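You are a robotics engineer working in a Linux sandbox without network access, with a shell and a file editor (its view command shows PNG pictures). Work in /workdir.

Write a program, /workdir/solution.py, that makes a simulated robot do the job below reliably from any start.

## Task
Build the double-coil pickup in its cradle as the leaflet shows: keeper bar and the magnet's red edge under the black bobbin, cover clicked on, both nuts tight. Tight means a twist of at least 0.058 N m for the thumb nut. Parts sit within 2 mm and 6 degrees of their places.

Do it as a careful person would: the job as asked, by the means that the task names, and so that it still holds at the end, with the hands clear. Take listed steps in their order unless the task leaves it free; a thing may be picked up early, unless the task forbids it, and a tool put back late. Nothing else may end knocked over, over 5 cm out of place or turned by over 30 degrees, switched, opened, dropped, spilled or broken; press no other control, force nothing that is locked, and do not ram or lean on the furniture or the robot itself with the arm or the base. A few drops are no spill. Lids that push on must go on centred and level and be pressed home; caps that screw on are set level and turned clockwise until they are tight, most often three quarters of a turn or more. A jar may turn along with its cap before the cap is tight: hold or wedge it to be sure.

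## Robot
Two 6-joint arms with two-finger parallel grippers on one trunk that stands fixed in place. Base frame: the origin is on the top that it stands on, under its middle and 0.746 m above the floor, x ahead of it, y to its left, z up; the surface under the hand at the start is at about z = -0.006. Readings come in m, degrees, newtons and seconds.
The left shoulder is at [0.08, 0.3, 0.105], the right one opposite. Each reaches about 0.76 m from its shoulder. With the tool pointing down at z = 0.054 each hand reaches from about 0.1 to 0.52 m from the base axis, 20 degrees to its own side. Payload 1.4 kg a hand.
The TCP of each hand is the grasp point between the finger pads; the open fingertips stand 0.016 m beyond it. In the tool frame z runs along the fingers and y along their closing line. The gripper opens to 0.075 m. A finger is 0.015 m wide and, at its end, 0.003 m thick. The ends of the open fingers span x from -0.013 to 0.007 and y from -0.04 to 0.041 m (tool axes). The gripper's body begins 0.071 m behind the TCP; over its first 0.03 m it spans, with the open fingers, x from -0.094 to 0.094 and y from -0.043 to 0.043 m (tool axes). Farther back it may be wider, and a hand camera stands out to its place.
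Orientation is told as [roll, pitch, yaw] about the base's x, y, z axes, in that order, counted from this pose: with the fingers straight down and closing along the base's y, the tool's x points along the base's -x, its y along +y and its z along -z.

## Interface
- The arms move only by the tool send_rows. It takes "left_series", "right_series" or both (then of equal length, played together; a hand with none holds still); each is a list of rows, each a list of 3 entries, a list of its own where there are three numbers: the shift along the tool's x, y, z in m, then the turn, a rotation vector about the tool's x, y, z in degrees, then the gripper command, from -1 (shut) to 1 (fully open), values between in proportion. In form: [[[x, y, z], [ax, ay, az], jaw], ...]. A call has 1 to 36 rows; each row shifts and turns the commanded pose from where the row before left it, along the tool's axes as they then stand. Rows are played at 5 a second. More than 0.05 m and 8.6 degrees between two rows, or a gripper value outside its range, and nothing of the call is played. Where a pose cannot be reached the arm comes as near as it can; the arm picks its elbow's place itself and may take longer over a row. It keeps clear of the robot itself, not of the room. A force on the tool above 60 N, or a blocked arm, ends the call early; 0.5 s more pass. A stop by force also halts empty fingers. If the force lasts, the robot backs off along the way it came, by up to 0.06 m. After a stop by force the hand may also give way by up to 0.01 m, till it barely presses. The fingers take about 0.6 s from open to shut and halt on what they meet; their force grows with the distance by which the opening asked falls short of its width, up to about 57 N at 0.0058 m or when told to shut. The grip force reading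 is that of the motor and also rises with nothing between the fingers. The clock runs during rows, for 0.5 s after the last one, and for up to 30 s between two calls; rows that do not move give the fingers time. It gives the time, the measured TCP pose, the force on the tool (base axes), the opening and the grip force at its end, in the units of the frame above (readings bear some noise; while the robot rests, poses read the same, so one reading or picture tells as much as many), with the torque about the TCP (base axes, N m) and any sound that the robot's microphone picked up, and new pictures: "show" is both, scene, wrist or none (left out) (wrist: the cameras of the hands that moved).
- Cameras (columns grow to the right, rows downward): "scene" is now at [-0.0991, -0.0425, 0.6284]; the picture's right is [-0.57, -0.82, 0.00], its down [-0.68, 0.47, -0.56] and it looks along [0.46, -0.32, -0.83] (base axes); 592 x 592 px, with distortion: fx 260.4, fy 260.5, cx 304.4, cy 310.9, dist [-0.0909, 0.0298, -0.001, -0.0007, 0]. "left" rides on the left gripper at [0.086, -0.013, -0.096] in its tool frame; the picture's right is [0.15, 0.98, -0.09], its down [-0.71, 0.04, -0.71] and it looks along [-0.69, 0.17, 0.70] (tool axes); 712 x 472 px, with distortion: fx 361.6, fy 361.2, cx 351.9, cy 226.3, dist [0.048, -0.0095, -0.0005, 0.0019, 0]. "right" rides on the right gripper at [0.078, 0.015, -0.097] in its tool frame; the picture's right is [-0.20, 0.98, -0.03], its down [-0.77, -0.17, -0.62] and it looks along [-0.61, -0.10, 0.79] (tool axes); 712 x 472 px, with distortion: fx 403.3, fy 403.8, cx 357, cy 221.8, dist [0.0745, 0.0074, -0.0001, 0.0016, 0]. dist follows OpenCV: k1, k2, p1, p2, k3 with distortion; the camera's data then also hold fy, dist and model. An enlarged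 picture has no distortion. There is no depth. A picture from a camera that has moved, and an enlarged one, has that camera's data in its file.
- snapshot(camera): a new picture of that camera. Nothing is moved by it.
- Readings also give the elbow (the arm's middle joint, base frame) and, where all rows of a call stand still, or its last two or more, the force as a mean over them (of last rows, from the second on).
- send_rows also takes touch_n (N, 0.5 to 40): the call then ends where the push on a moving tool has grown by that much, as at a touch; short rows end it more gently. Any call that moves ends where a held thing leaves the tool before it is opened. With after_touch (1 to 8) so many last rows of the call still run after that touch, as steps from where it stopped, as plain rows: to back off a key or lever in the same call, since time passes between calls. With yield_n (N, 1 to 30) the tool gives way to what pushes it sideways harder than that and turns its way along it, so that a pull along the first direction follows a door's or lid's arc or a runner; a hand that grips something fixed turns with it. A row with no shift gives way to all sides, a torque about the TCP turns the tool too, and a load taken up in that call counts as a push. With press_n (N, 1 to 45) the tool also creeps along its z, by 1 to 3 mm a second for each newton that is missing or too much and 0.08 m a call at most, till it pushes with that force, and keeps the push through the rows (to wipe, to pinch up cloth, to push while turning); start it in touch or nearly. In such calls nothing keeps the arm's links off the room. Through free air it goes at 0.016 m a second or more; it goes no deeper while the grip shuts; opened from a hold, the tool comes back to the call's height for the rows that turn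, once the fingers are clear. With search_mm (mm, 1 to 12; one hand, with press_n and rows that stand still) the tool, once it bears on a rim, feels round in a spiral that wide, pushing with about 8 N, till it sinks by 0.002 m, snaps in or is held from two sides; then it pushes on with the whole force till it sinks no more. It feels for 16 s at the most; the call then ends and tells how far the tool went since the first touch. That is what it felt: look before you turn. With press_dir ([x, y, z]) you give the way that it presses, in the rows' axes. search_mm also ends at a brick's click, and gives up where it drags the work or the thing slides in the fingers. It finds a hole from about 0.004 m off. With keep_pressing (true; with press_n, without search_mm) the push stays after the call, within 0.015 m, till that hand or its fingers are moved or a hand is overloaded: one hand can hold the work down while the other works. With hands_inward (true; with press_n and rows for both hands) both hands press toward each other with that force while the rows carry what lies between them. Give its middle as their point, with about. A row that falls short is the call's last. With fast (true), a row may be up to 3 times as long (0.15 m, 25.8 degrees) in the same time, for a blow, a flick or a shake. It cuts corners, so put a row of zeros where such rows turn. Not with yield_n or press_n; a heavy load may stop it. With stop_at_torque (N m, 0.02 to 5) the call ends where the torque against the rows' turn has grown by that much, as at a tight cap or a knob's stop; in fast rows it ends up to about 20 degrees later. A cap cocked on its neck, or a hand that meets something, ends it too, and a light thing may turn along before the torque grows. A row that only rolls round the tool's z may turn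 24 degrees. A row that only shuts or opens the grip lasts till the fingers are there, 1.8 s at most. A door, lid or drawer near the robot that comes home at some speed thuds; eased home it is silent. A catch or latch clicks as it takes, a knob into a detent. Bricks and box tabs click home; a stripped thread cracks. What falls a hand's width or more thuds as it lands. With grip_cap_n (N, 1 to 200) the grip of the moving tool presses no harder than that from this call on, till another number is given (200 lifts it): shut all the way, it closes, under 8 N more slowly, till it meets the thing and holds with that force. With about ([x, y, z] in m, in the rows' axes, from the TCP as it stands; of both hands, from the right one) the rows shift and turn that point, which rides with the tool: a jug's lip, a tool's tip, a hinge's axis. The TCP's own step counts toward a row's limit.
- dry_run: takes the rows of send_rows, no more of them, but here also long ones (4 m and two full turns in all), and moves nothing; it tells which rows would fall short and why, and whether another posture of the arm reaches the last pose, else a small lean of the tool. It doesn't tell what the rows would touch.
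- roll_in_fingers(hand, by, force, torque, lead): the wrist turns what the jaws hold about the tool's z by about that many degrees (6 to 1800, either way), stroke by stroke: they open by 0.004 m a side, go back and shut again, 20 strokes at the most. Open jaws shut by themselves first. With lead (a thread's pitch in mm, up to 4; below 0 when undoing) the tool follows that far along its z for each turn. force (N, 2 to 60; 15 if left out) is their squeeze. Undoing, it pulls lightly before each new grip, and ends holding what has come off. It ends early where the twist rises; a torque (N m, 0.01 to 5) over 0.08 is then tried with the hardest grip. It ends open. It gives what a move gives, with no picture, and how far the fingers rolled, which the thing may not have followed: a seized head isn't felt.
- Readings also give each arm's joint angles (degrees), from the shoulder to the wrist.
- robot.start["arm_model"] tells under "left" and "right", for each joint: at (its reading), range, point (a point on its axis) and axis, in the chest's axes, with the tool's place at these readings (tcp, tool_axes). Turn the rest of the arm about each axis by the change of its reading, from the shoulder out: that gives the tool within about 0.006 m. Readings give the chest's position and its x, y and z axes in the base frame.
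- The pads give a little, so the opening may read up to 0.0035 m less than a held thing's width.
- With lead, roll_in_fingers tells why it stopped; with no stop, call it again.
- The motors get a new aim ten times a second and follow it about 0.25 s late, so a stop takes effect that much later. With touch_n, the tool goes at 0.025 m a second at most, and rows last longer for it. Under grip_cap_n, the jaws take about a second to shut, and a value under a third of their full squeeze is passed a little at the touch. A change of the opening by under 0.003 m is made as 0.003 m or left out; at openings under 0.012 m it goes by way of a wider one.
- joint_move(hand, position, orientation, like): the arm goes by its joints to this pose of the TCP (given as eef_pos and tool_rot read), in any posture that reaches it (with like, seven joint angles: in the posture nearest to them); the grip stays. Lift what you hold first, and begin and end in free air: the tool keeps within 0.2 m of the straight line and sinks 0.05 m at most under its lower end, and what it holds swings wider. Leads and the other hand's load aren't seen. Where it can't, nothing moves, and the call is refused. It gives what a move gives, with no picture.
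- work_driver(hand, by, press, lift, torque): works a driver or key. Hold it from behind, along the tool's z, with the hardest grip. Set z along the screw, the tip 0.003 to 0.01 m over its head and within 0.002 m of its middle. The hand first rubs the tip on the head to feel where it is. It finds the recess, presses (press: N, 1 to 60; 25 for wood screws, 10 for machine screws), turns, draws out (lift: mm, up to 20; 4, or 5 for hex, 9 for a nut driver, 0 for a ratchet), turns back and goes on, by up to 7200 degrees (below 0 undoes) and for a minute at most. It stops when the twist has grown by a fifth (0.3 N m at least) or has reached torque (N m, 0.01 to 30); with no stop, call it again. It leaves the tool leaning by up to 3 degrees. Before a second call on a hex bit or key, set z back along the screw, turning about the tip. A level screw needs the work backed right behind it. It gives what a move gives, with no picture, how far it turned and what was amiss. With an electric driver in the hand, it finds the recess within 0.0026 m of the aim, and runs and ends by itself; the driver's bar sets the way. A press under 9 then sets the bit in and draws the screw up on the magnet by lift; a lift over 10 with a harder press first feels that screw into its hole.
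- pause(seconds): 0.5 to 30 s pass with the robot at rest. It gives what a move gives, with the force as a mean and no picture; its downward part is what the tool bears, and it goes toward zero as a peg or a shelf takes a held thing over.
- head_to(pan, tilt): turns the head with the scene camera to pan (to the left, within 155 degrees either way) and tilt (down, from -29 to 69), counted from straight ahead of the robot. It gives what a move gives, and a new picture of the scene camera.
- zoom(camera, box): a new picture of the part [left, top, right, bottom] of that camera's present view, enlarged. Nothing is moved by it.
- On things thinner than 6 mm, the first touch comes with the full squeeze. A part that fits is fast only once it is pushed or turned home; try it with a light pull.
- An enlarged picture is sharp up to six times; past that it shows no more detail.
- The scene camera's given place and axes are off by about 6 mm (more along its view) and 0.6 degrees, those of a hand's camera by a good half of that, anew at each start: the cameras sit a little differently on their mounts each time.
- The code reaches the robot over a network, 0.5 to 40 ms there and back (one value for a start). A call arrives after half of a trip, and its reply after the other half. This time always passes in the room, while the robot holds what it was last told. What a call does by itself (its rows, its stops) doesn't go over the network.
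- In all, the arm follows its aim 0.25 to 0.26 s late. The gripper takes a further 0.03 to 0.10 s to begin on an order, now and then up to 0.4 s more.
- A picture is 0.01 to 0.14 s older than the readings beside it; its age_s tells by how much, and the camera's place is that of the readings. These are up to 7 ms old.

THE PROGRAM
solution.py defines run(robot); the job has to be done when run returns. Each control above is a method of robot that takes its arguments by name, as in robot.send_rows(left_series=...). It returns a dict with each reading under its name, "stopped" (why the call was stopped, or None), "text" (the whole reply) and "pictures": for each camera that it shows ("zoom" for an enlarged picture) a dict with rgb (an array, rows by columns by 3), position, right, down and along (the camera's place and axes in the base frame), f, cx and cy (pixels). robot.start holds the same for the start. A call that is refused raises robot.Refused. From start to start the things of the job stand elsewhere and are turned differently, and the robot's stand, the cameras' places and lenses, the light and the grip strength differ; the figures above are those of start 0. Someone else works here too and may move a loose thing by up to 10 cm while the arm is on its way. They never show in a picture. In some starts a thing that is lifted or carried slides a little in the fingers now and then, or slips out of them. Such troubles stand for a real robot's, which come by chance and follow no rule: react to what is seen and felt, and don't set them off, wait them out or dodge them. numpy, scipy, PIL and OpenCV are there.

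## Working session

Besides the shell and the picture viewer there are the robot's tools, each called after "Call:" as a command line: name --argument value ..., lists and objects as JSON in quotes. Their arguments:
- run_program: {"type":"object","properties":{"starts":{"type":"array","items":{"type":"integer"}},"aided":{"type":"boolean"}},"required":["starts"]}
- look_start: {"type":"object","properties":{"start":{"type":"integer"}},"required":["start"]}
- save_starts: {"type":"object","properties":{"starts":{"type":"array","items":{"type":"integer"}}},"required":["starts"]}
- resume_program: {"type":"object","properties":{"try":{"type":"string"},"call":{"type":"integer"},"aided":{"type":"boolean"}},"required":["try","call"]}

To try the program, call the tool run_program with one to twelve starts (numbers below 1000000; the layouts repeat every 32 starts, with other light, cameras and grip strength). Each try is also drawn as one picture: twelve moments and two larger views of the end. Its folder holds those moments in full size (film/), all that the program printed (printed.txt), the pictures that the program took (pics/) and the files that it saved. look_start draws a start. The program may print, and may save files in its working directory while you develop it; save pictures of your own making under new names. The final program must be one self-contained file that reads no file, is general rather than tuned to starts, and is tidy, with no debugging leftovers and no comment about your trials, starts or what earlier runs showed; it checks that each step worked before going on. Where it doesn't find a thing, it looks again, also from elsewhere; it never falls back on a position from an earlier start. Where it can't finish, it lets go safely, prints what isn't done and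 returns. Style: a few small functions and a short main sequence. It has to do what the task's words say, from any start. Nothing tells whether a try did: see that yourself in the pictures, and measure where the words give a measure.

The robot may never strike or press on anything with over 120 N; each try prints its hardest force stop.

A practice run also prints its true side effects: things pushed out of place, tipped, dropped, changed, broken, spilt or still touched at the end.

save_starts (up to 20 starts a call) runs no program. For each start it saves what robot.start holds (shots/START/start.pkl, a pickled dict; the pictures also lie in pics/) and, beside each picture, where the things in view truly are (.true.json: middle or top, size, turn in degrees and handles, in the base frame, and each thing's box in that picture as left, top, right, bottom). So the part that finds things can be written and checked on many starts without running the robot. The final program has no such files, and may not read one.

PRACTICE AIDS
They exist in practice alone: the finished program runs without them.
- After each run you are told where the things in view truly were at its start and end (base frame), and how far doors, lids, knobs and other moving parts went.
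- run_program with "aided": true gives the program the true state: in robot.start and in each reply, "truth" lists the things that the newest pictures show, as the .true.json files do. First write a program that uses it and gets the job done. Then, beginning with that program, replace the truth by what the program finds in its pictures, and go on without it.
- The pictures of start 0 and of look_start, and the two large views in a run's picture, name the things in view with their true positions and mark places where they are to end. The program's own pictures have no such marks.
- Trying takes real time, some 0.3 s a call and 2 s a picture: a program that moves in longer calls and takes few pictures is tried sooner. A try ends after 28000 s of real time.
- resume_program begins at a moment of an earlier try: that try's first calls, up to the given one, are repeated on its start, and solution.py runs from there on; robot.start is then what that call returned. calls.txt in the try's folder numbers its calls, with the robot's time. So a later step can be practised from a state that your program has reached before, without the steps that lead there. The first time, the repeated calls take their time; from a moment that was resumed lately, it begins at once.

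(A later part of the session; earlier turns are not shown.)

```bash
cd /workdir && ./M 23 540 575 | cut -c1-110; ./M 23 1 900 | awk 'NR%30==0' | sed 's/\[[^]]*\] lag/lag/; s/F.*//' | tr '\n' ';'; tail -3 runs/026_start23/calls.txt | cut -c1-300
```

```text
540 [252.6 -369.6 68.6 -0.3 -0.3 -9.4] lag [6.1 -4 4.4 -0.2 -0.3 -0.2] F [-2.2 -0.6 -0.8] w 22.0 0.1
541 [252.7 -370.4 62.1 -0.1 0 -9.] lag [6.6 -4.7 4.1 -0.1 -0.2 0.2] F [0.6 -0.3 2.0] w 22.0 0.1
542 [251.3 -370.2 49.2 0 0 -9.2] lag [5.7 -4.6 3.4 -0.1 -0.2 0.1] F [-0.7 1.5 -0.3] w 22.0 0.1
543 [253.4 -373.1 47.7 -0.4 -0.2 79.6] lag [8 -6.1 4.1 -0.2 -0.6 -0.3] F [0.8 -0.6 0.4] w 22.0 0.1
545 [250.3 -371.7 46.3 0.4 0.1 80.3] lag [6.2 -4.8 3.1 0.1 -0.1 0.2] F [0.6 -0.6 -1.0] w 22.0 0.1
546 [251.3 -370.3 47.2 0.2 0.1 80.3] lag [6.2 -4.7 3.4 0 -0.1 0.3] F [0.3 0.2 -0.8] w 22.0 0.0
547 [251.4 -370.2 47.2 0.2 0.1 80.2] lag [6.3 -4.6 3.4 0 -0.1 0.2] F [0.4 0.3 -0.3] w 11.4 19.6
548 [252.4 -369.3 47.1 -0.7 0.2 -119.3] lag [5.2 -4.6 6.2 -0.3 0.5 0.8] F [-0.1 -0.5 2.9] w 11.4 20.1
549 [253.4 -369.5 46.8 -0.3 0 -119.4] lag [6.2 -4.7 5.9 -0.2 0.1 0.7] F [1.0 -0.8 1.8] w 22.4 0.1
550 [254.1 -372.3 46.9 -0.2 0.1 79.8] lag [8.8 -5.3 3.3 -0.2 -0.3 -0.1] F [2.0 -0.2 0.4] w 22.4 0.1
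552 [251.7 -370.6 46.3 0.1 -0.1 80.1] lag [7.7 -4.7 2.5 0 -0.2 0.1] F [2.7 -0.8 1.3] w 22.4 0.2
553 [251.6 -370.3 46.4 0.1 -0.1 80.2] lag [7.6 -4.4 2.6 0 -0.2 0.2] F [1.2 -0.1 -0.9] w 11.3 20.4
554 [252.8 -367.6 46.5 -0.1 0.6 -118.9] lag [5.6 -2.9 6.4 0.3 0.2 1.2] F [-0.1 0.0 4.5] w 11.3 20.6
555 [252.6 -367.5 46.7 -0.1 0.6 -118.8] lag [5.4 -2.8 6.6 0.3 0.2 1.3] F [0.1 1.3 -0.4] w 22.4 0.1
556 [253.9 -371.5 46.1 0 0 79.7] lag [8.5 -4.5 2.5 0 -0.2 -0.2] F [2.1 -0.7 2.3] w 22.4 0.0
558 [251.6 -370.8 47.5 0.1 0.1 80.3] lag [7.8 -5 3.1 0 -0.1 0.2] F [1.7 -0.1 -0.4] w 22.4 0.1
559 [251.7 -370.9 47.5 0 0 80.3] lag [7.9 -5.1 3.1 0 -0.2 0.2] F [1.4 0.6 0.1] w 11.4 20.1
560 [253.1 -368.1 47.4 -0.5 0.3 -119.1] lag [5.8 -3.4 6.2 -0.1 0.4 1.] F [3.7 -3.6 3.9] w 11.3 20.2
561 [254.9 -369.5 46.7 -0.3 -0.2 -119.5] lag [7.7 -4.8 5.5 -0.4 0 0.6] F [0.9 -1.0 2.8] w 22.4 0.1
562 [254.2 -371.6 45.8 -0.1 -0.2 79.7] lag [8.9 -4.7 2.2 0 -0.4 -0.2] F [2.1 -0.6 -0.2] w 22.4 0.1
564 [252.4 -370.4 47.5 -0.2 0.2 80.4] lag [8 -4.7 2.8 -0.2 -0.3 0.3] F [1.1 -0.9 -1.0] w 22.4 0.0
565 [252 -370.6 47.6 -0.1 0.2 80.3] lag [7.6 -5 2.9 -0.2 -0.3 0.2] F [0.7 0.8 -0.3] w 11.4 19.4
566 [252.8 -369 47.3 -0.2 0.3 -119.3] lag [5.6 -4.3 6 0 0.1 0.8] F [0.6 -1.3 3.7] w 11.2 18.6
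567 [252.3 -369 46.8 -0.3 0.2 -119.3] lag [5.1 -4.3 5.5 -0.1 0.2 0.8] F [1.8 -1.0 1.4] w 22.2 0.3
568 [255.1 -372.4 47.2 -0.2 -0.1 79.6] lag [9.8 -5.4 3.6 -0.2 -0.4 -0.3] F [2.0 -1.2 0.4] w 22.2 0.0
570 [253 -370.3 46.9 0.1 0.2 80.2] lag [7.7 -4.2 3.4 -0.2 -0.1 0.1] F [0.4 0.2 -0.5] w 22.2 0.0
571 [252.4 -370.5 47.1 0 0.1 80.1] lag [8.1 -4.8 3.5 -0.2 -0.1 0.1] F [1.8 -0.1 -1.0] w 22.2 0.1
572 [252.2 -370.1 47.2 0.1 0.2 80.2] lag [7.8 -4.4 3.6 -0.2 0 0.2] F [0.2 1.1 -0.4] w 11.4 19.6
573 [252.7 -368.9 46.9 -0.5 0 -119.6] lag [5.5 -4.2 6 -0.3 0.2 0.5] F [-2.9 1.8 1.5] w 11.4 19.1
574 [255.4 -369.5 46.5 -0.2 -0.7 -119.8] lag [8.2 -4.8 5.6 -0.6 -0.3 0.3] F [-2.2 0.9 2.5] w 22.4 0.4
575 [255.9 -370.4 47.2 -0.3 0 79.8] lag [10.5 -3.4 3.6 -0.3 -0.4 -0.1] F [3.8 0.3 -0.8] w 22.4 0.0
51 lag [-0.7 -0.9 -0.8 0.2 0 0.1] ;87 lag [-0.1 -1.4 -0.1 -0.1 0.1 -0.1] ;123 lag [1.3 -2.5 0.4 0.1 0.1 0.] ;158 lag [0.5 -2.7 -0.7 -0.2 -0.2 -0.] ;192 lag [3.7 -2.3 5.7 -0.1 -0.4 0.4] ;230 lag [2.6 -1.8 1.5 -0.1 -0.1 0.2] ;263 lag [4.4 -2.6 2.2 -0.2 0 0.3] ;294 lag [5.3 -3.2 0 0.1 0.3 0.4] ;330 lag [5.3 -2.4 1.7 -0.2 0 0.4] ;365 lag [6.2 -3.5 3.4 0.1 -0.2 0.2] ;398 lag [5.1 -3.3 3.3 -0.1 -0.1 0.2] ;434 lag [6.2 -4.2 5 -0.2 -0.3 0.3] ;469 lag [5.4 -4.3 3.5 -0.2 -0.3 0.3] ;504 lag [8 -4.6 7.4 -0.1 -0.6 0.4] ;538 lag [4.8 -4.7 2.5 0 0 -0.2] ;574 lag [8.2 -4.8 5.6 -0.6 -0.3 0.3] ;608 lag [6.7 -4.7 5.8 -0.8 0.5 1.] ;641 lag [10.6 -4.2 3.6 -0.4 -0.2 0.6] ;673 lag [10.3 -3.5 3.8 -0.4 -0.2 0.7] ;704 lag [8.7 -2.6 6.3 -0.4 0.6 1.8] ;736 lag [10 -2.5 4.7 -0.6 0.4 0.7] ;770 lag [13 -2.8 3.8 -0.7 -0.3 0.8] ;805 lag [13.2 -1.8 4.8 -0.8 -0.7 0.7] ;840 lag [10.5 -1.4 5.5 -0.9 -0.6 0.1] ;863 1395.6 s send_rows
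864 1403.4 s send_rows
865 1406.5 s send_rows
```

```bash
cd /workdir && wc -l src/* && cat src/a_geometry.py src/d_arm.py
```

```text
   86 src/a_geometry.py
  162 src/b_shapes.py
   97 src/b_things.py
  183 src/c_vision.py
  248 src/d_arm.py
   86 src/e_search.py
  244 src/f_bench.py
  239 src/g_job.py
  180 src/h_build.py
   17 src/i_run.py
 1542 total
"""Builds the double-coil pickup in its cradle. Lengths are in mm, angles in degrees.

Every thing is known by a model of its edges. Fitting the models to the pictures tells where the
parts lie, how they sit in the fingers and where the hand truly is over the cradle.
"""
import copy
from collections import Counter
from dataclasses import dataclass, replace
from typing import Callable

import cv2
import numpy as np
from scipy.optimize import least_squares
from scipy.spatial import ConvexHull
from scipy.spatial.transform import Rotation

RANDOM = np.random.default_rng(0)


class Trouble(Exception):
    """A step did not work."""


# ---------------------------------------------------------------- poses

def pose(place=(0, 0, 0), axes=np.eye(3)):
    T = np.eye(4)
    T[:3, :3], T[:3, 3] = axes, place
    return T


def shift(x=0.0, y=0.0, z=0.0):
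    return pose((x, y, z))


def turn(x=0.0, y=0.0, z=0.0):
    return pose(axes=cv2.Rodrigues(np.radians([x, y, z]))[0])


def offset(six):
    """The pose made of a shift and a rotation vector."""
    return shift(*six[:3]) @ turn(*six[3:])


def six_of(T):
    return np.r_[T[:3, 3], Rotation.from_matrix(T[:3, :3]).as_rotvec(degrees=True)]


def inv(T):
    return pose(-T[:3, :3].T @ T[:3, 3], T[:3, :3].T)


def carry(T, points):
    return np.asarray(points) @ T[:3, :3].T + T[:3, 3]


def gap(A, B):
    """Shift and turn that lead from pose A to pose B, in the axes that both are given in."""
    return np.r_[B[:3, 3] - A[:3, 3], six_of(B @ inv(A))[3:]]


def moved(T, six):
    """Pose T shifted, and turned about its own origin, in the axes that it is given in."""
    return pose(T[:3, 3] + six[:3], turn(*six[3:])[:3, :3] @ T[:3, :3])


def norm(v):
    return np.linalg.norm(v, axis=-1)


def wrap(angle, period=360):
    return (angle + period / 2) % period - period / 2


def yaw_of(T):
    return np.degrees(np.arctan2(T[1, 0], T[0, 0]))


def tilt_of(T):
    return np.degrees(np.arccos(np.clip(T[2, 2], -1, 1)))


def box(T, length, width, low=0.0, high=0.0):
    return carry(T, [(a * length / 2, b * width / 2, z) for a in (-1, 1) for b in (-1, 1) for z in (low, high)])


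# ---------------------------------------------------------------- the arms

JOINTS = [0, 1, 3, 4, 5, 6]
TOOL_DOWN = np.diag([-1.0, 1.0, -1.0])
HAND_IN_TOOL = pose((1, 0, 16), TOOL_DOWN)
WIDE_OPEN = 75.0
TOUCH = 2.8


class Arm:
    """One arm. `read` is the hand's pose by the motors, `aim` the commanded one, `hand` the true one."""

    def __init__(self, robot, side):
        self.robot, self.side = robot, side
        model, chest = robot.start["arm_model"][side], np.array(robot.start["chest position"])
        self.rest, self.limits, self.axes = (np.array(model[key])[JOINTS] for key in ("at", "range", "axis"))
        self.axes /= norm(self.axes)[:, None]
        self.pivots = (np.array(model["point"])[JOINTS] + chest) * 1000
        axes = Rotation.from_matrix(np.transpose(model["tool_axes"])).as_matrix()
        self.home = pose((model["tcp"] + chest) * 1000, axes) @ HAND_IN_TOOL
        self.errors, self.trim, self.droop = np.zeros(21), np.zeros(6), np.zeros(6)
        self.jaw, self.drag, self.snaps, self.sights = WIDE_OPEN, 0.5, 0, []
        self.note(robot.start)
        self.aim = self.read
        self.plain = robot.start["pictures"][side]
        self.camera = inv(self.read) @ View(self.plain).camera

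    def note(self, reply):
        self.reply = reply
        axes = Rotation.from_euler("xyz", reply[self.side + "_tool_rot"], degrees=True).as_matrix() @ TOOL_DOWN
        self.read = pose(np.array(reply[self.side + "_eef_pos"]) * 1000, axes) @ HAND_IN_TOOL
        self.angles = np.array(reply[self.side + "_joint angles"])[JOINTS]
        self.opening = reply[self.side + "_gripper_width"] * 1000
        self.push = reply[self.side + "_contact_force"][2] - self.drag
        self.snaps += any(sound in reply["text"] for sound in ("snap", "click"))

    def chain(self, angles):
        """The hand's pose, and a point and the direction of each joint's axis."""
        T, pivots, axes = np.eye(4), [], []
        for pivot, axis, angle in zip(self.pivots, self.axes, angles - self.rest):
            pivots.append(carry(T, pivot))
            axes.append(T[:3, :3] @ axis)
            R = cv2.Rodrigues(axis * np.radians(angle))[0]
            T = T @ pose(pivot - R @ pivot, R)
        return T @ self.home, np.array(pivots), np.array(axes)

    def truly(self, read, angles, errors):
        """Where the hand is, given the joints' offsets and sag, the hand's seat and the stand's pose."""
        T, pivots, axes = self.chain(angles)
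        weight = np.sum(np.cross((3 * pivots[5] + T[:3, 3]) / 4 - pivots, [0, 0, -1]) * axes, axis=1) / 300
        bent = self.chain(angles + errors[:6] + np.r_[0, errors[6:10], 0] * weight)[0]
        stand = shift(*self.pivots[0] + errors[18:21]) @ turn(*errors[16:18]) @ shift(*-self.pivots[0])
        return stand @ bent @ inv(T) @ read @ offset(errors[10:16])

    @property
    def hand(self):
        return moved(self.truly(self.read, self.angles, self.errors), self.trim)

    def bulk(self):
        hand, pivots, _ = self.chain(self.angles)
        knots = [box(shift(*point), 80, 80, -40, 40) for point in (*pivots[1:], carry(hand, (-70, 0, 90)))]
        return Solid([hull(np.vstack(pair)) for pair in zip(knots, knots[1:])])

    def bearing(self, T):
        return np.degrees(np.arctan2(*(T[:2, 3] - self.pivots[0, :2])[::-1]))

    def distance(self, T):
        return norm(T[:2, 3] - self.pivots[0, :2])

    def around(self, bearing, distance, height):
        return shift(*self.pivots[0, :2]) @ turn(z=bearing) @ shift(distance, 0, height)

    def drawn_in(self, T, distance):
        """Pose T, no farther than a distance from the arm's upright axis."""
        return shift(*carry(turn(z=self.bearing(T)), [min(0, distance - self.distance(T)), 0, 0])) @ T

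    def posture(self, T, margin=2.0):
        """Joint readings at which the hand is truly at T, or None if that is out of reach."""
        swing = self.bearing(T) - self.bearing(self.home)
        roll = wrap(yaw_of(T) - yaw_of(self.home) - swing)
        angles = np.array([self.rest[0] + swing * self.axes[0, 2], 10, 105, 65, 90,
                           self.rest[5] + roll * np.sign(self.axes[5, 2])])
        goal = T
        for step in range(14):
            at, pivots, axes = self.chain(angles)
            if step in (4, 6):
                goal = T @ inv(moved(self.truly(at, angles, self.errors), self.trim)) @ at
            miss = gap(at, goal)
            if step > 6 and norm(miss) < 0.05:
                angles[5] = wrap(angles[5])
                inside = np.all((angles > self.limits[:, 0] + margin) & (angles < self.limits[:, 1] - margin))
                return angles if inside and angles[2] > 22 else None
            J = np.r_[np.radians(np.cross(axes, at[:3, 3] - pivots)).T, axes.T]
            change = np.linalg.solve(J.T @ J + 1e-4 * np.eye(6), J.T @ miss)
            angles = angles + change * min(1, 25 / np.abs(change).max(initial=1e-9))
        return None

    def within_reach(self, T):
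        """Pose T, with the fingers leaning outward as far as the arm needs."""
        a = np.radians(self.bearing(T))
        for lean in range(0, 61, 4):
            leaning = moved(T, np.array([0, 0, 0, np.sin(a), -np.cos(a), 0]) * lean)
            if self.posture(leaning) is not None:
                return leaning
        raise Trouble("a place is out of reach")

    def rows_to(self, aims, stride, swing):
        rows, at = [], self.aim @ inv(HAND_IN_TOOL)
        for aim in aims:
            start, way = at, gap(at, aim @ inv(HAND_IN_TOOL))
            count = int(max(norm(way[:3]) / stride, norm(way[3:]) / swing)) + 1
            for k in range(1, count + 1):
                step = six_of(inv(at) @ moved(start, way * k / count))
                rows.append([(step[:3] / 1000).tolist(), step[3:].tolist(), 2 * self.jaw / WIDE_OPEN - 1])
                at = at @ offset(step)
        return rows

    def play(self, aims, stride=25.0, **options):
        rows = self.rows_to(aims, stride, 25.0 if options.get("fast") else 8.4)
        for first in range(0, len(rows), 36):
            self.note(self.robot.send_rows(**{self.side + "_series": rows[first:first + 36]}, **options))
            DBG.move(self, aims[-1])  #D
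            if self.reply["stopped"]:
                self.aim = self.read
                raise Trouble(self.reply["stopped"])
        lag = gap(self.read, aims[-1])
        self.aim = self.read if "short" in self.reply["text"] or norm(lag[3:]) > 12 else aims[-1]

    def way_to(self, targets, pace=8.0):
        """Postures and commanded poses through the targets: by the joints, but level between their heights."""
        way, angles, height = [], self.angles + self.droop, self.aim[2, 3]
        for target in targets:
            goal = self.posture(target, margin=0.5)
            if goal is None:
                raise Trouble("a place is out of reach")
            goal = np.clip(goal + self.droop, *(self.limits + [0.5, -0.5]).T)
            end, count = self.chain(goal)[0], int(np.abs(goal - angles).max() / pace) + 1
            for part in np.arange(1, count + 1) / count:
                between = angles + part * (goal - angles)
                aim = self.chain(between)[0]
                aim[2, 3] = height + part * (end[2, 3] - height)
                way.append((between, aim))
            angles, height = goal, end[2, 3]
        return way

    def follow(self, targets, stride=40.0, wobble=False, **options):
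        angles, aims = zip(*self.way_to(targets, 24.0 if options.get("fast") else 8.0))
        self.play([*aims, *(self.wobbling(aims[-1]) if wobble else aims[-1:])], stride, **options)
        return angles[-1]

    def go(self, *targets, **options):
        """Move through free air, and learn from it how far the joints hang behind their commands."""
        self.droop += 0.5 * (np.clip(self.follow(targets, **options) - self.angles, -2.5, 2.5) - self.droop)

    def run_in(self, target):
        """Come down slowly through free air, and note what the force reads as without a touch."""
        self.go(self.within_reach(target), stride=7, wobble=True)
        self.drag += 0.5 * (np.clip(self.push + self.drag, 0, 8) - self.drag)

    def wobbling(self, aim):
        """A fading wobble about the fingertips: it leaves each joint in the middle of its friction."""
        axis = carry(turn(z=self.bearing(aim)), (1, 1, 0))
        return [moved(aim, np.r_[0, 0, 0, angle * axis]) for angle in (0.6, -0.5, 0.35, -0.18, 0)]

    def nudge(self, six):
        self.play(self.wobbling(moved(self.aim, np.array(six, float))), 4.5)

    def steer(self, target, rise):
        """One small step up or down, correcting the hand's place and turn but never straining sideways."""
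        strain = gap(self.chain(self.angles + self.droop)[0], self.aim)
        step = np.clip(strain + gap(self.hand, target) * [0.7, 0.7, 0, 0.5, 0.5, 0.5], -3.5, 3.5) - strain
        self.nudge(np.r_[step[:2], rise, step[3:]])

    def settle(self, target, within=0.6, height=0.5):
        """Creep on against the joints' friction until the hand is at the target or stands on something."""
        for k in range(14):
            miss = gap(self.hand, target)
            rise = 0.0 if self.push > TOUCH and miss[2] < 0 else miss[2]
            if norm(miss[:2]) < within and abs(rise) < height and norm(miss[3:]) < within:
                break
            self.steer(target, 0.8 * rise)
        DBG.log('settle', k, miss[:3])  #D

    def sink(self, target, push=TOUCH, step=1.2):
        """Go down to the target in small steps. False if something holds the hand up before."""
        for _ in range(60):
            left = self.hand[2, 3] - target[2, 3]
            if left < 0.3 or self.push > push:
                break
            self.steer(target, -min(step, left + 0.2))
        return left < 0.3

    def open_to(self, width):
        self.jaw = min(width, WIDE_OPEN)
        self.play([self.aim] * 2)

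    def grip(self, force):
        self.jaw = 0.0
        self.play([self.aim] * 3, grip_cap_n=force)

    def look(self, points, most=3.5):
        """A picture by the hand's camera, enlarged onto the given points."""
        camera = self.hand @ self.camera
        view = View(self.robot.zoom(camera=self.side, box=frame(self.plain, camera, points, most))["pictures"]["zoom"])
        view.camera = camera
        view.blockers = [(Fingers(self.opening), self.hand, 0.8)]
        return view

    def learn_fingers(self):
        """Find the camera's place on the hand from how it sees the open fingers."""
        view = self.look(box(self.hand, 24, 105, -3, 25))
        view.blockers, fingers = [], Fingers(self.opening)
        fit = locate(view, fingers, self.hand, [5, 5, 5, 0.1, 0.1, 0.1], 4, 800)
        DBG.log('fingers', fit.share, six_of(inv(self.hand) @ fit.T)); DBG.pic('fingers', view, [(fingers, fit.T)])  #D
        if fit.share > 0.4:
            self.camera = inv(fit.T) @ view.camera



    def learn_errors(self, cradle, touching=False):
        """Look at the cradle, and fit the arm's errors and the things' scale to all such looks so far."""
        view, fits = self.look(box(cradle, *np.array([145, 85]) + 50 / (1 + len(self.sights)) ** 2, -10, 20)), []
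        for width in np.array([1, 1.5, 2, 3, 3, 3]) * (1 if len(self.sights) < 3 else 0.5):
            rough = locate(view, CRADLE, cradle, width * np.array([7, 7, 5, 1.5, 1.5, 2]), 1, 1000)
            fits.append(refine(view, CRADLE, rough.T, [10] * 6))
            if fits[-1].share > 0.6:
                break
        fit = best(fits)
        DBG.pic('sight', view, [(CRADLE, fit.T)], '%.2f' % fit.share); DBG.keep('sight', view, guess=cradle); DBG.log('sight', np.array([f.share for f in fits]), fit.count, six_of(inv(cradle) @ fit.T).round(1))  #D
        if fit.share < 0.4 or fit.count < 200:
            return
        if touching:
            fit = locate(view, BASE, fit.T, [0.5, 0.5, 0.1, 0.05, 0.05, 0.5])
        seen = inv(view.camera) @ fit.T
        self.sights.append((self.read, self.angles, pose(seen[:3, 3] / Shape.scale, seen[:3, :3]), touching))
        doubts = np.r_[3, 2, 2, 2, 2, 3, 0.5, 0.5, 2, 1.5, 1, 1, 1, 0.25, 0.25, 0.25, 1, 1, 20, 20, 20]

        def misfit(x):
            rows = [x[:21] / doubts, [(x[21] - Shape.scale) / (0.03 if self.side == "right" else 0.0001)]]
            for read, angles, seen, touch in self.sights:
                in_hand = self.camera @ pose(seen[:3, 3] * x[21], seen[:3, :3])
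                rows.append(gap(cradle, self.truly(read, angles, x) @ in_hand) / [0.5, 0.5, 0.3, 0.15, 0.15, 0.2])
                rows.append([touch * (inv(in_hand)[2, 3] - PLATE * x[21]) / 0.1])
            return np.concatenate(rows)

        x = least_squares(misfit, np.r_[self.errors, Shape.scale], x_scale="jac", max_nfev=12).x
        self.errors, Shape.scale = x[:21], x[21]
        DBG.log('  cost', np.sum(misfit(x) ** 2) / 2, 'scale %.4f' % x[21], x[:21].round(1) if touching else '')  #D
```

```bash
cd /workdir && cat src/h_build.py src/i_run.py
```

```text
# ---------------------------------------------------------------- building

class Builder(Worker):
    """Fits the parts onto the base plate."""

    def register(self, view):
        """Correct the hand's pose, and the view's, by where the work is seen."""
        arm, built, cradle = self.right, self.bench.built(), self.bench.cradle
        fit = locate(view, built, cradle, [1.2, 1.2, 0.4, 0.15, 0.15, 0.5], 2)
        if fit.share < 0.5:
            fit = best([fit, locate(view, built, cradle, [3, 3, 0.6, 0.2, 0.2, 1], 4)])
        DBG.pic('work', view, [(built, fit.T)] + [b[:2] for b in view.blockers[1:]], '%.2f' % fit.share); DBG.fit = fit  #D
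        if fit.share < 0.3:
            raise Trouble("the work is not where it was")
        view.move(cradle @ inv(fit.T))
        arm.trim = gap(arm.truly(arm.read, arm.angles, arm.errors), view.camera @ inv(arm.camera))

    def look_at_work(self, points):
        self.right.trim *= [1, 1, 0, 0, 0, 0]
        return self.right.look(np.vstack([box(self.bench.cradle, 104, 50, 0, 25), points]))

    def watch(self, part):
        """One picture tells how the part sits in the fingers, and where the hand is over the work."""
        arm = self.right
        if arm.opening < self.hold.width - 3.5:
            raise Trouble("the " + part.name + " has left the fingers")
        view = self.look_at_work(part.corners(arm.hand @ self.held, 2))
        DBG.keep('watch', view, part=part.name, hand=arm.hand, held=self.held, bench=DBG.bench(self.bench))  #D
        model = Group([(part.shape, self.held)])
        own = locate(view, model, arm.hand, [1, 0.3, 0.5, 0.4, 1, 0.4])
        slid = locate(view, model, arm.hand, [4, 0.3, 3, 0.5, 8, 0.5], 1 if own.share > 0.7 else 4, 800)
        if slid.share > own.share + 0.12:
            DBG.log('SLID', own.share, slid.share, six_of(inv(arm.hand) @ slid.T))  #D
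            held = self.held = inv(arm.hand) @ slid.T @ self.held
        else:
            held = inv(arm.hand) @ own.T @ self.held
        view.blockers.append((part.shape, arm.hand @ held, 0.8))
        self.register(view)
        DBG.log('watch', own.share, slid.share, 'held', six_of(held @ inv(self.held))[[0, 1, 2, 4]].round(1), DBG.fit.share, 'trim', arm.trim[:3].round(1), 'off', six_of(inv(self.hold.seat) @ arm.hand @ held).round(1), 'F', arm.push)  #D
        return held

    def insert(self, part):
        """Set the part down on its guides, lifting it and aiming anew until it goes on."""
        arm, seat, entry = self.right, self.hold.seat, part.entry * Shape.scale
        self.travel(arm, seat @ shift(z=entry + 8) @ inv(self.held))
        for k in range(20):
            held = self.watch(part)
            lowest = max(part.seat * Shape.scale, part.floor * Shape.scale + held[2, 3])
            x, y, z = (inv(seat) @ arm.hand @ held)[:3, 3]
            if lowest > entry - 1.3:
                if z < lowest + 2 and norm([x / 2, y]) < 0.3 + 0.01 * k:
                    break
                arm.settle(seat @ shift(z=lowest + 1.2) @ inv(held), 0.3, 0.6)
            elif z < entry - 1.3 and norm([x, y]) < 1.5:
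                apart = self.bench.cradle[:3, 1] * np.sign(part.at[1]) * 0.7 * (part.shape is BAR)
                arm.sink(shift(*apart) @ seat @ shift(z=lowest) @ inv(held), TOUCH + 2, 2)
                break
            else:
                aim = seat @ shift(*carry(turn(z=137.5 * k), [0.3 * np.sqrt(max(0, k - 2)), 0, 0]))
                arm.settle(aim @ shift(z=entry + 1.7) @ inv(held), 0.45, 0.9)
                if k:
                    arm.sink(aim @ shift(z=entry - 2.5) @ inv(held))
        else:
            raise Trouble("the " + part.name + " does not go on")
        DBG.log('SUNK', part.name, 'pecks', k, six_of(inv(seat) @ arm.hand @ held).round(1), arm.push)  #D
        if part.shape is NUT:
            self.stroke(part, -100, arm.hand[2, 3] - 2)
        self.release(arm)

    def inspect(self, part, yaw):
        """The part's pose on the work."""
        arm, bench = self.right, self.bench
        arm.jaw = WIDE_OPEN
        arm.go(bench.spot(z=44, yaw=yaw))
        view, seat = self.look_at_work(box(bench.cradle, 112, 60, 0, 30)), bench.spot(*part.at, part.seat)
        DBG.keep('inspect', view, part=part.name, bench=DBG.bench(bench))  #D
        view.blockers.append((part.shape, seat, 1.0))
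        self.register(view)
        view.blockers[-1] = (bench.built(), bench.cradle, -0.5)
        fit = best(locate(view, part.shape, seat @ shift(z=z), [0.7, 0.7, 1.5, 2, 2, 1], 2) for z in (0, 3))
        DBG.log('INSPECT', part.name, DBG.fit.share, fit.share, fit.count, six_of(inv(seat) @ fit.T).round(1), bench.colour(view, part, fit.T).round()); DBG.pic('inspect', view, [(part.shape, fit.T)], '%.2f' % fit.share)  #D
        if fit.share < 0.4:
            raise Trouble("the " + part.name + " is not on its place")
        return fit.T

    def press(self, part, force, along, yaw):
        arm = self.right
        top = self.bench.spot(part.at[0] + along, part.at[1], part.seat + part.size[2], yaw)
        arm.open_to(part.pushers * Shape.scale)
        arm.run_in(top @ shift(z=10))
        arm.settle(top @ shift(z=8), 0.7, 1.5)
        arm.sink(top @ shift(z=-3), step=2)
        arm.sink(top @ shift(z=-12), force, 4 + force / 12)
        DBG.log('pressed', arm.push, arm.snaps)  #D
        arm.follow([top @ shift(z=15)], stride=8)

    def press_home(self, part):
        """Check that the part is in its place, pressing it down while it stands high."""
        seat, snaps = self.bench.spot(*part.at, part.seat), self.right.snaps
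        yaw = 90 * round(yaw_of(inv(seat) @ self.right.hand) / 90)
        for along in (0, -15, 15, None):
            T = self.inspect(part, yaw)
            miss = six_of(inv(seat) @ T)
            down = part.round or (miss[2] < 2.2 and norm(miss[3:5]) < 5)
            if down and (part is not PICKUP_COVER or self.right.snaps > snaps):
                self.bench.seated[part] = seat @ offset(miss * [1, 1, 0, 0, 0, 1] * (part is not PICKUP_COVER))
                return
            if along is not None:
                self.press(part, (50 if along else 42) if part is PICKUP_COVER else 8, along, yaw)
        self.bench.loose[part] = T
        raise Trouble("the " + part.name + " does not go down")

    def mount(self, part):
        """Fetch and fit a part; after a mishap, free the fingers and begin again."""
        tried = Counter()
        for attempts_left in range(5, -1, -1):
            try:
                self.fetch(part, tried)
                self.insert(part)
                return self.press_home(part)
            except Trouble as trouble:
                DBG.log('TROUBLE', trouble)  #D
                self.free_fingers()
                if not attempts_left:
                    raise trouble

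    def free_fingers(self):
        """Lay what is still held on a free spot, or else open and draw back."""
        arm = self.busy
        if self.hold and arm.opening > self.hold.width - 3.5:
            part = self.hold.part
            self.aligned(self.survey())
            spots = sorted(self.bench.free_spots(part), key=lambda spot: abs(arm.distance(spot) - 280))
            pairs = [pair for spot in spots[:3] for pair in lay_downs(part, spot)]
            self.lay_down(*min(pairs, key=lambda pair: self.hold.cost(pair[0])))
        elif arm:
            self.release(arm)

    def stroke(self, nut, roll, height, pace=15):
        """Turn the hand about the nut's screw till the wrist has that roll."""
        arm = self.right
        axis = shift(*self.bench.spot(*nut.at)[:2, 3], height)
        start = wrap(yaw_of(arm.hand) - arm.bearing(axis))
        yaws = arm.bearing(axis) + np.linspace(start, roll, int(abs(roll - start) / pace) + 2)
        arm.follow([axis @ turn(z=yaw) for yaw in yaws[1:]], fast=True)
        return axis @ turn(z=yaws[-1])

    def nut_gap(self, nut):
        """How far the nut stands over the ring."""
        ring = self.bench.seated[MOUNTING_RING]
        view, above = self.right.look(box(self.bench.spot(*nut.at), 30, 30, 15, 35), 6), inv(ring) @ self.bench.seated[nut]
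        DBG.keep('nut', view, part=nut.name, bench=DBG.bench(self.bench))  #D
        view.blockers.append((NUT, ring @ above @ shift(z=1), 2.5))
        seat = locate(view, RING, ring, [1.2, 1.2, 0.3, 0.1, 0.1, 0.5]).T @ shift(*np.r_[nut.at, 5] * Shape.scale)
        view.blockers.pop()
        fit = locate(view, NUT, seat @ shift(z=1), [0.4, 0.4, 2, 0.1, 0.1, 0.1])
        seen, eye = (carry(inv(seat), T[:3, 3]) for T in (fit.T, view.camera))
        DBG.pic('nut', view, [(NUT, fit.T), (RING, seat @ inv(shift(*np.r_[nut.at, 5] * Shape.scale)))], '%.2f' % fit.share)  #D
        return seen[2] - eye[2] * (seen[:2] @ eye[:2]) / (eye[:2] @ eye[:2])

    def tighten(self, nut):
        """Turn the nut clockwise, stroke by stroke, until it stands still on the ring and the pads slip on it."""
        arm, gaps = self.right, []
        height = self.bench.spot(z=nut.floor)[2, 3]
        arm.jaw = 22
        self.travel(arm, self.bench.spot(*nut.at, 40, 90), 5)
        arm.run_in(self.bench.spot(*nut.at, nut.floor + 2, 90))
        for _ in range(30):
            start = self.stroke(nut, 100, height + 1, 20)
            gaps.append(self.nut_gap(nut))
            DBG.log('gap', gaps[-1], DBG.nut(self.bench, nut), six_of(inv(self.bench.spot(*nut.at)) @ arm.hand)[:3].round(1))  #D
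            if len(gaps) > 5 and np.median(gaps[-6:-3]) < min(0.9, np.median(gaps[-3:]) + 0.25):
                return self.release(arm)
            arm.settle(start @ shift(z=-1), 1.2, 1.2)
            arm.grip(20 if gaps[-1] > 0.7 else 32)
            self.stroke(nut, -100, arm.hand[2, 3] - 2)
            arm.open_to(22)
        raise Trouble("the " + nut.name + " does not come down")


def run(robot):
    builder = Builder(robot)
    to_do = [("fit", builder.mount, part) for part in PARTS]
    to_do += [("tighten", builder.tighten, nut) for nut in (RIGHT_NUT, LEFT_NUT)]
    try:
        builder.get_ready()
        while to_do:
            _, step, part = to_do[0]
            step(part)
            to_do.pop(0)
    except (Trouble, robot.Refused) as trouble:
        print(f"Stopped: {trouble}. Not done:", ", ".join(f"{verb} the {part.name}" for verb, _, part in to_do))
        builder.free_fingers()
    if builder.busy:
        builder.park(builder.busy)
```

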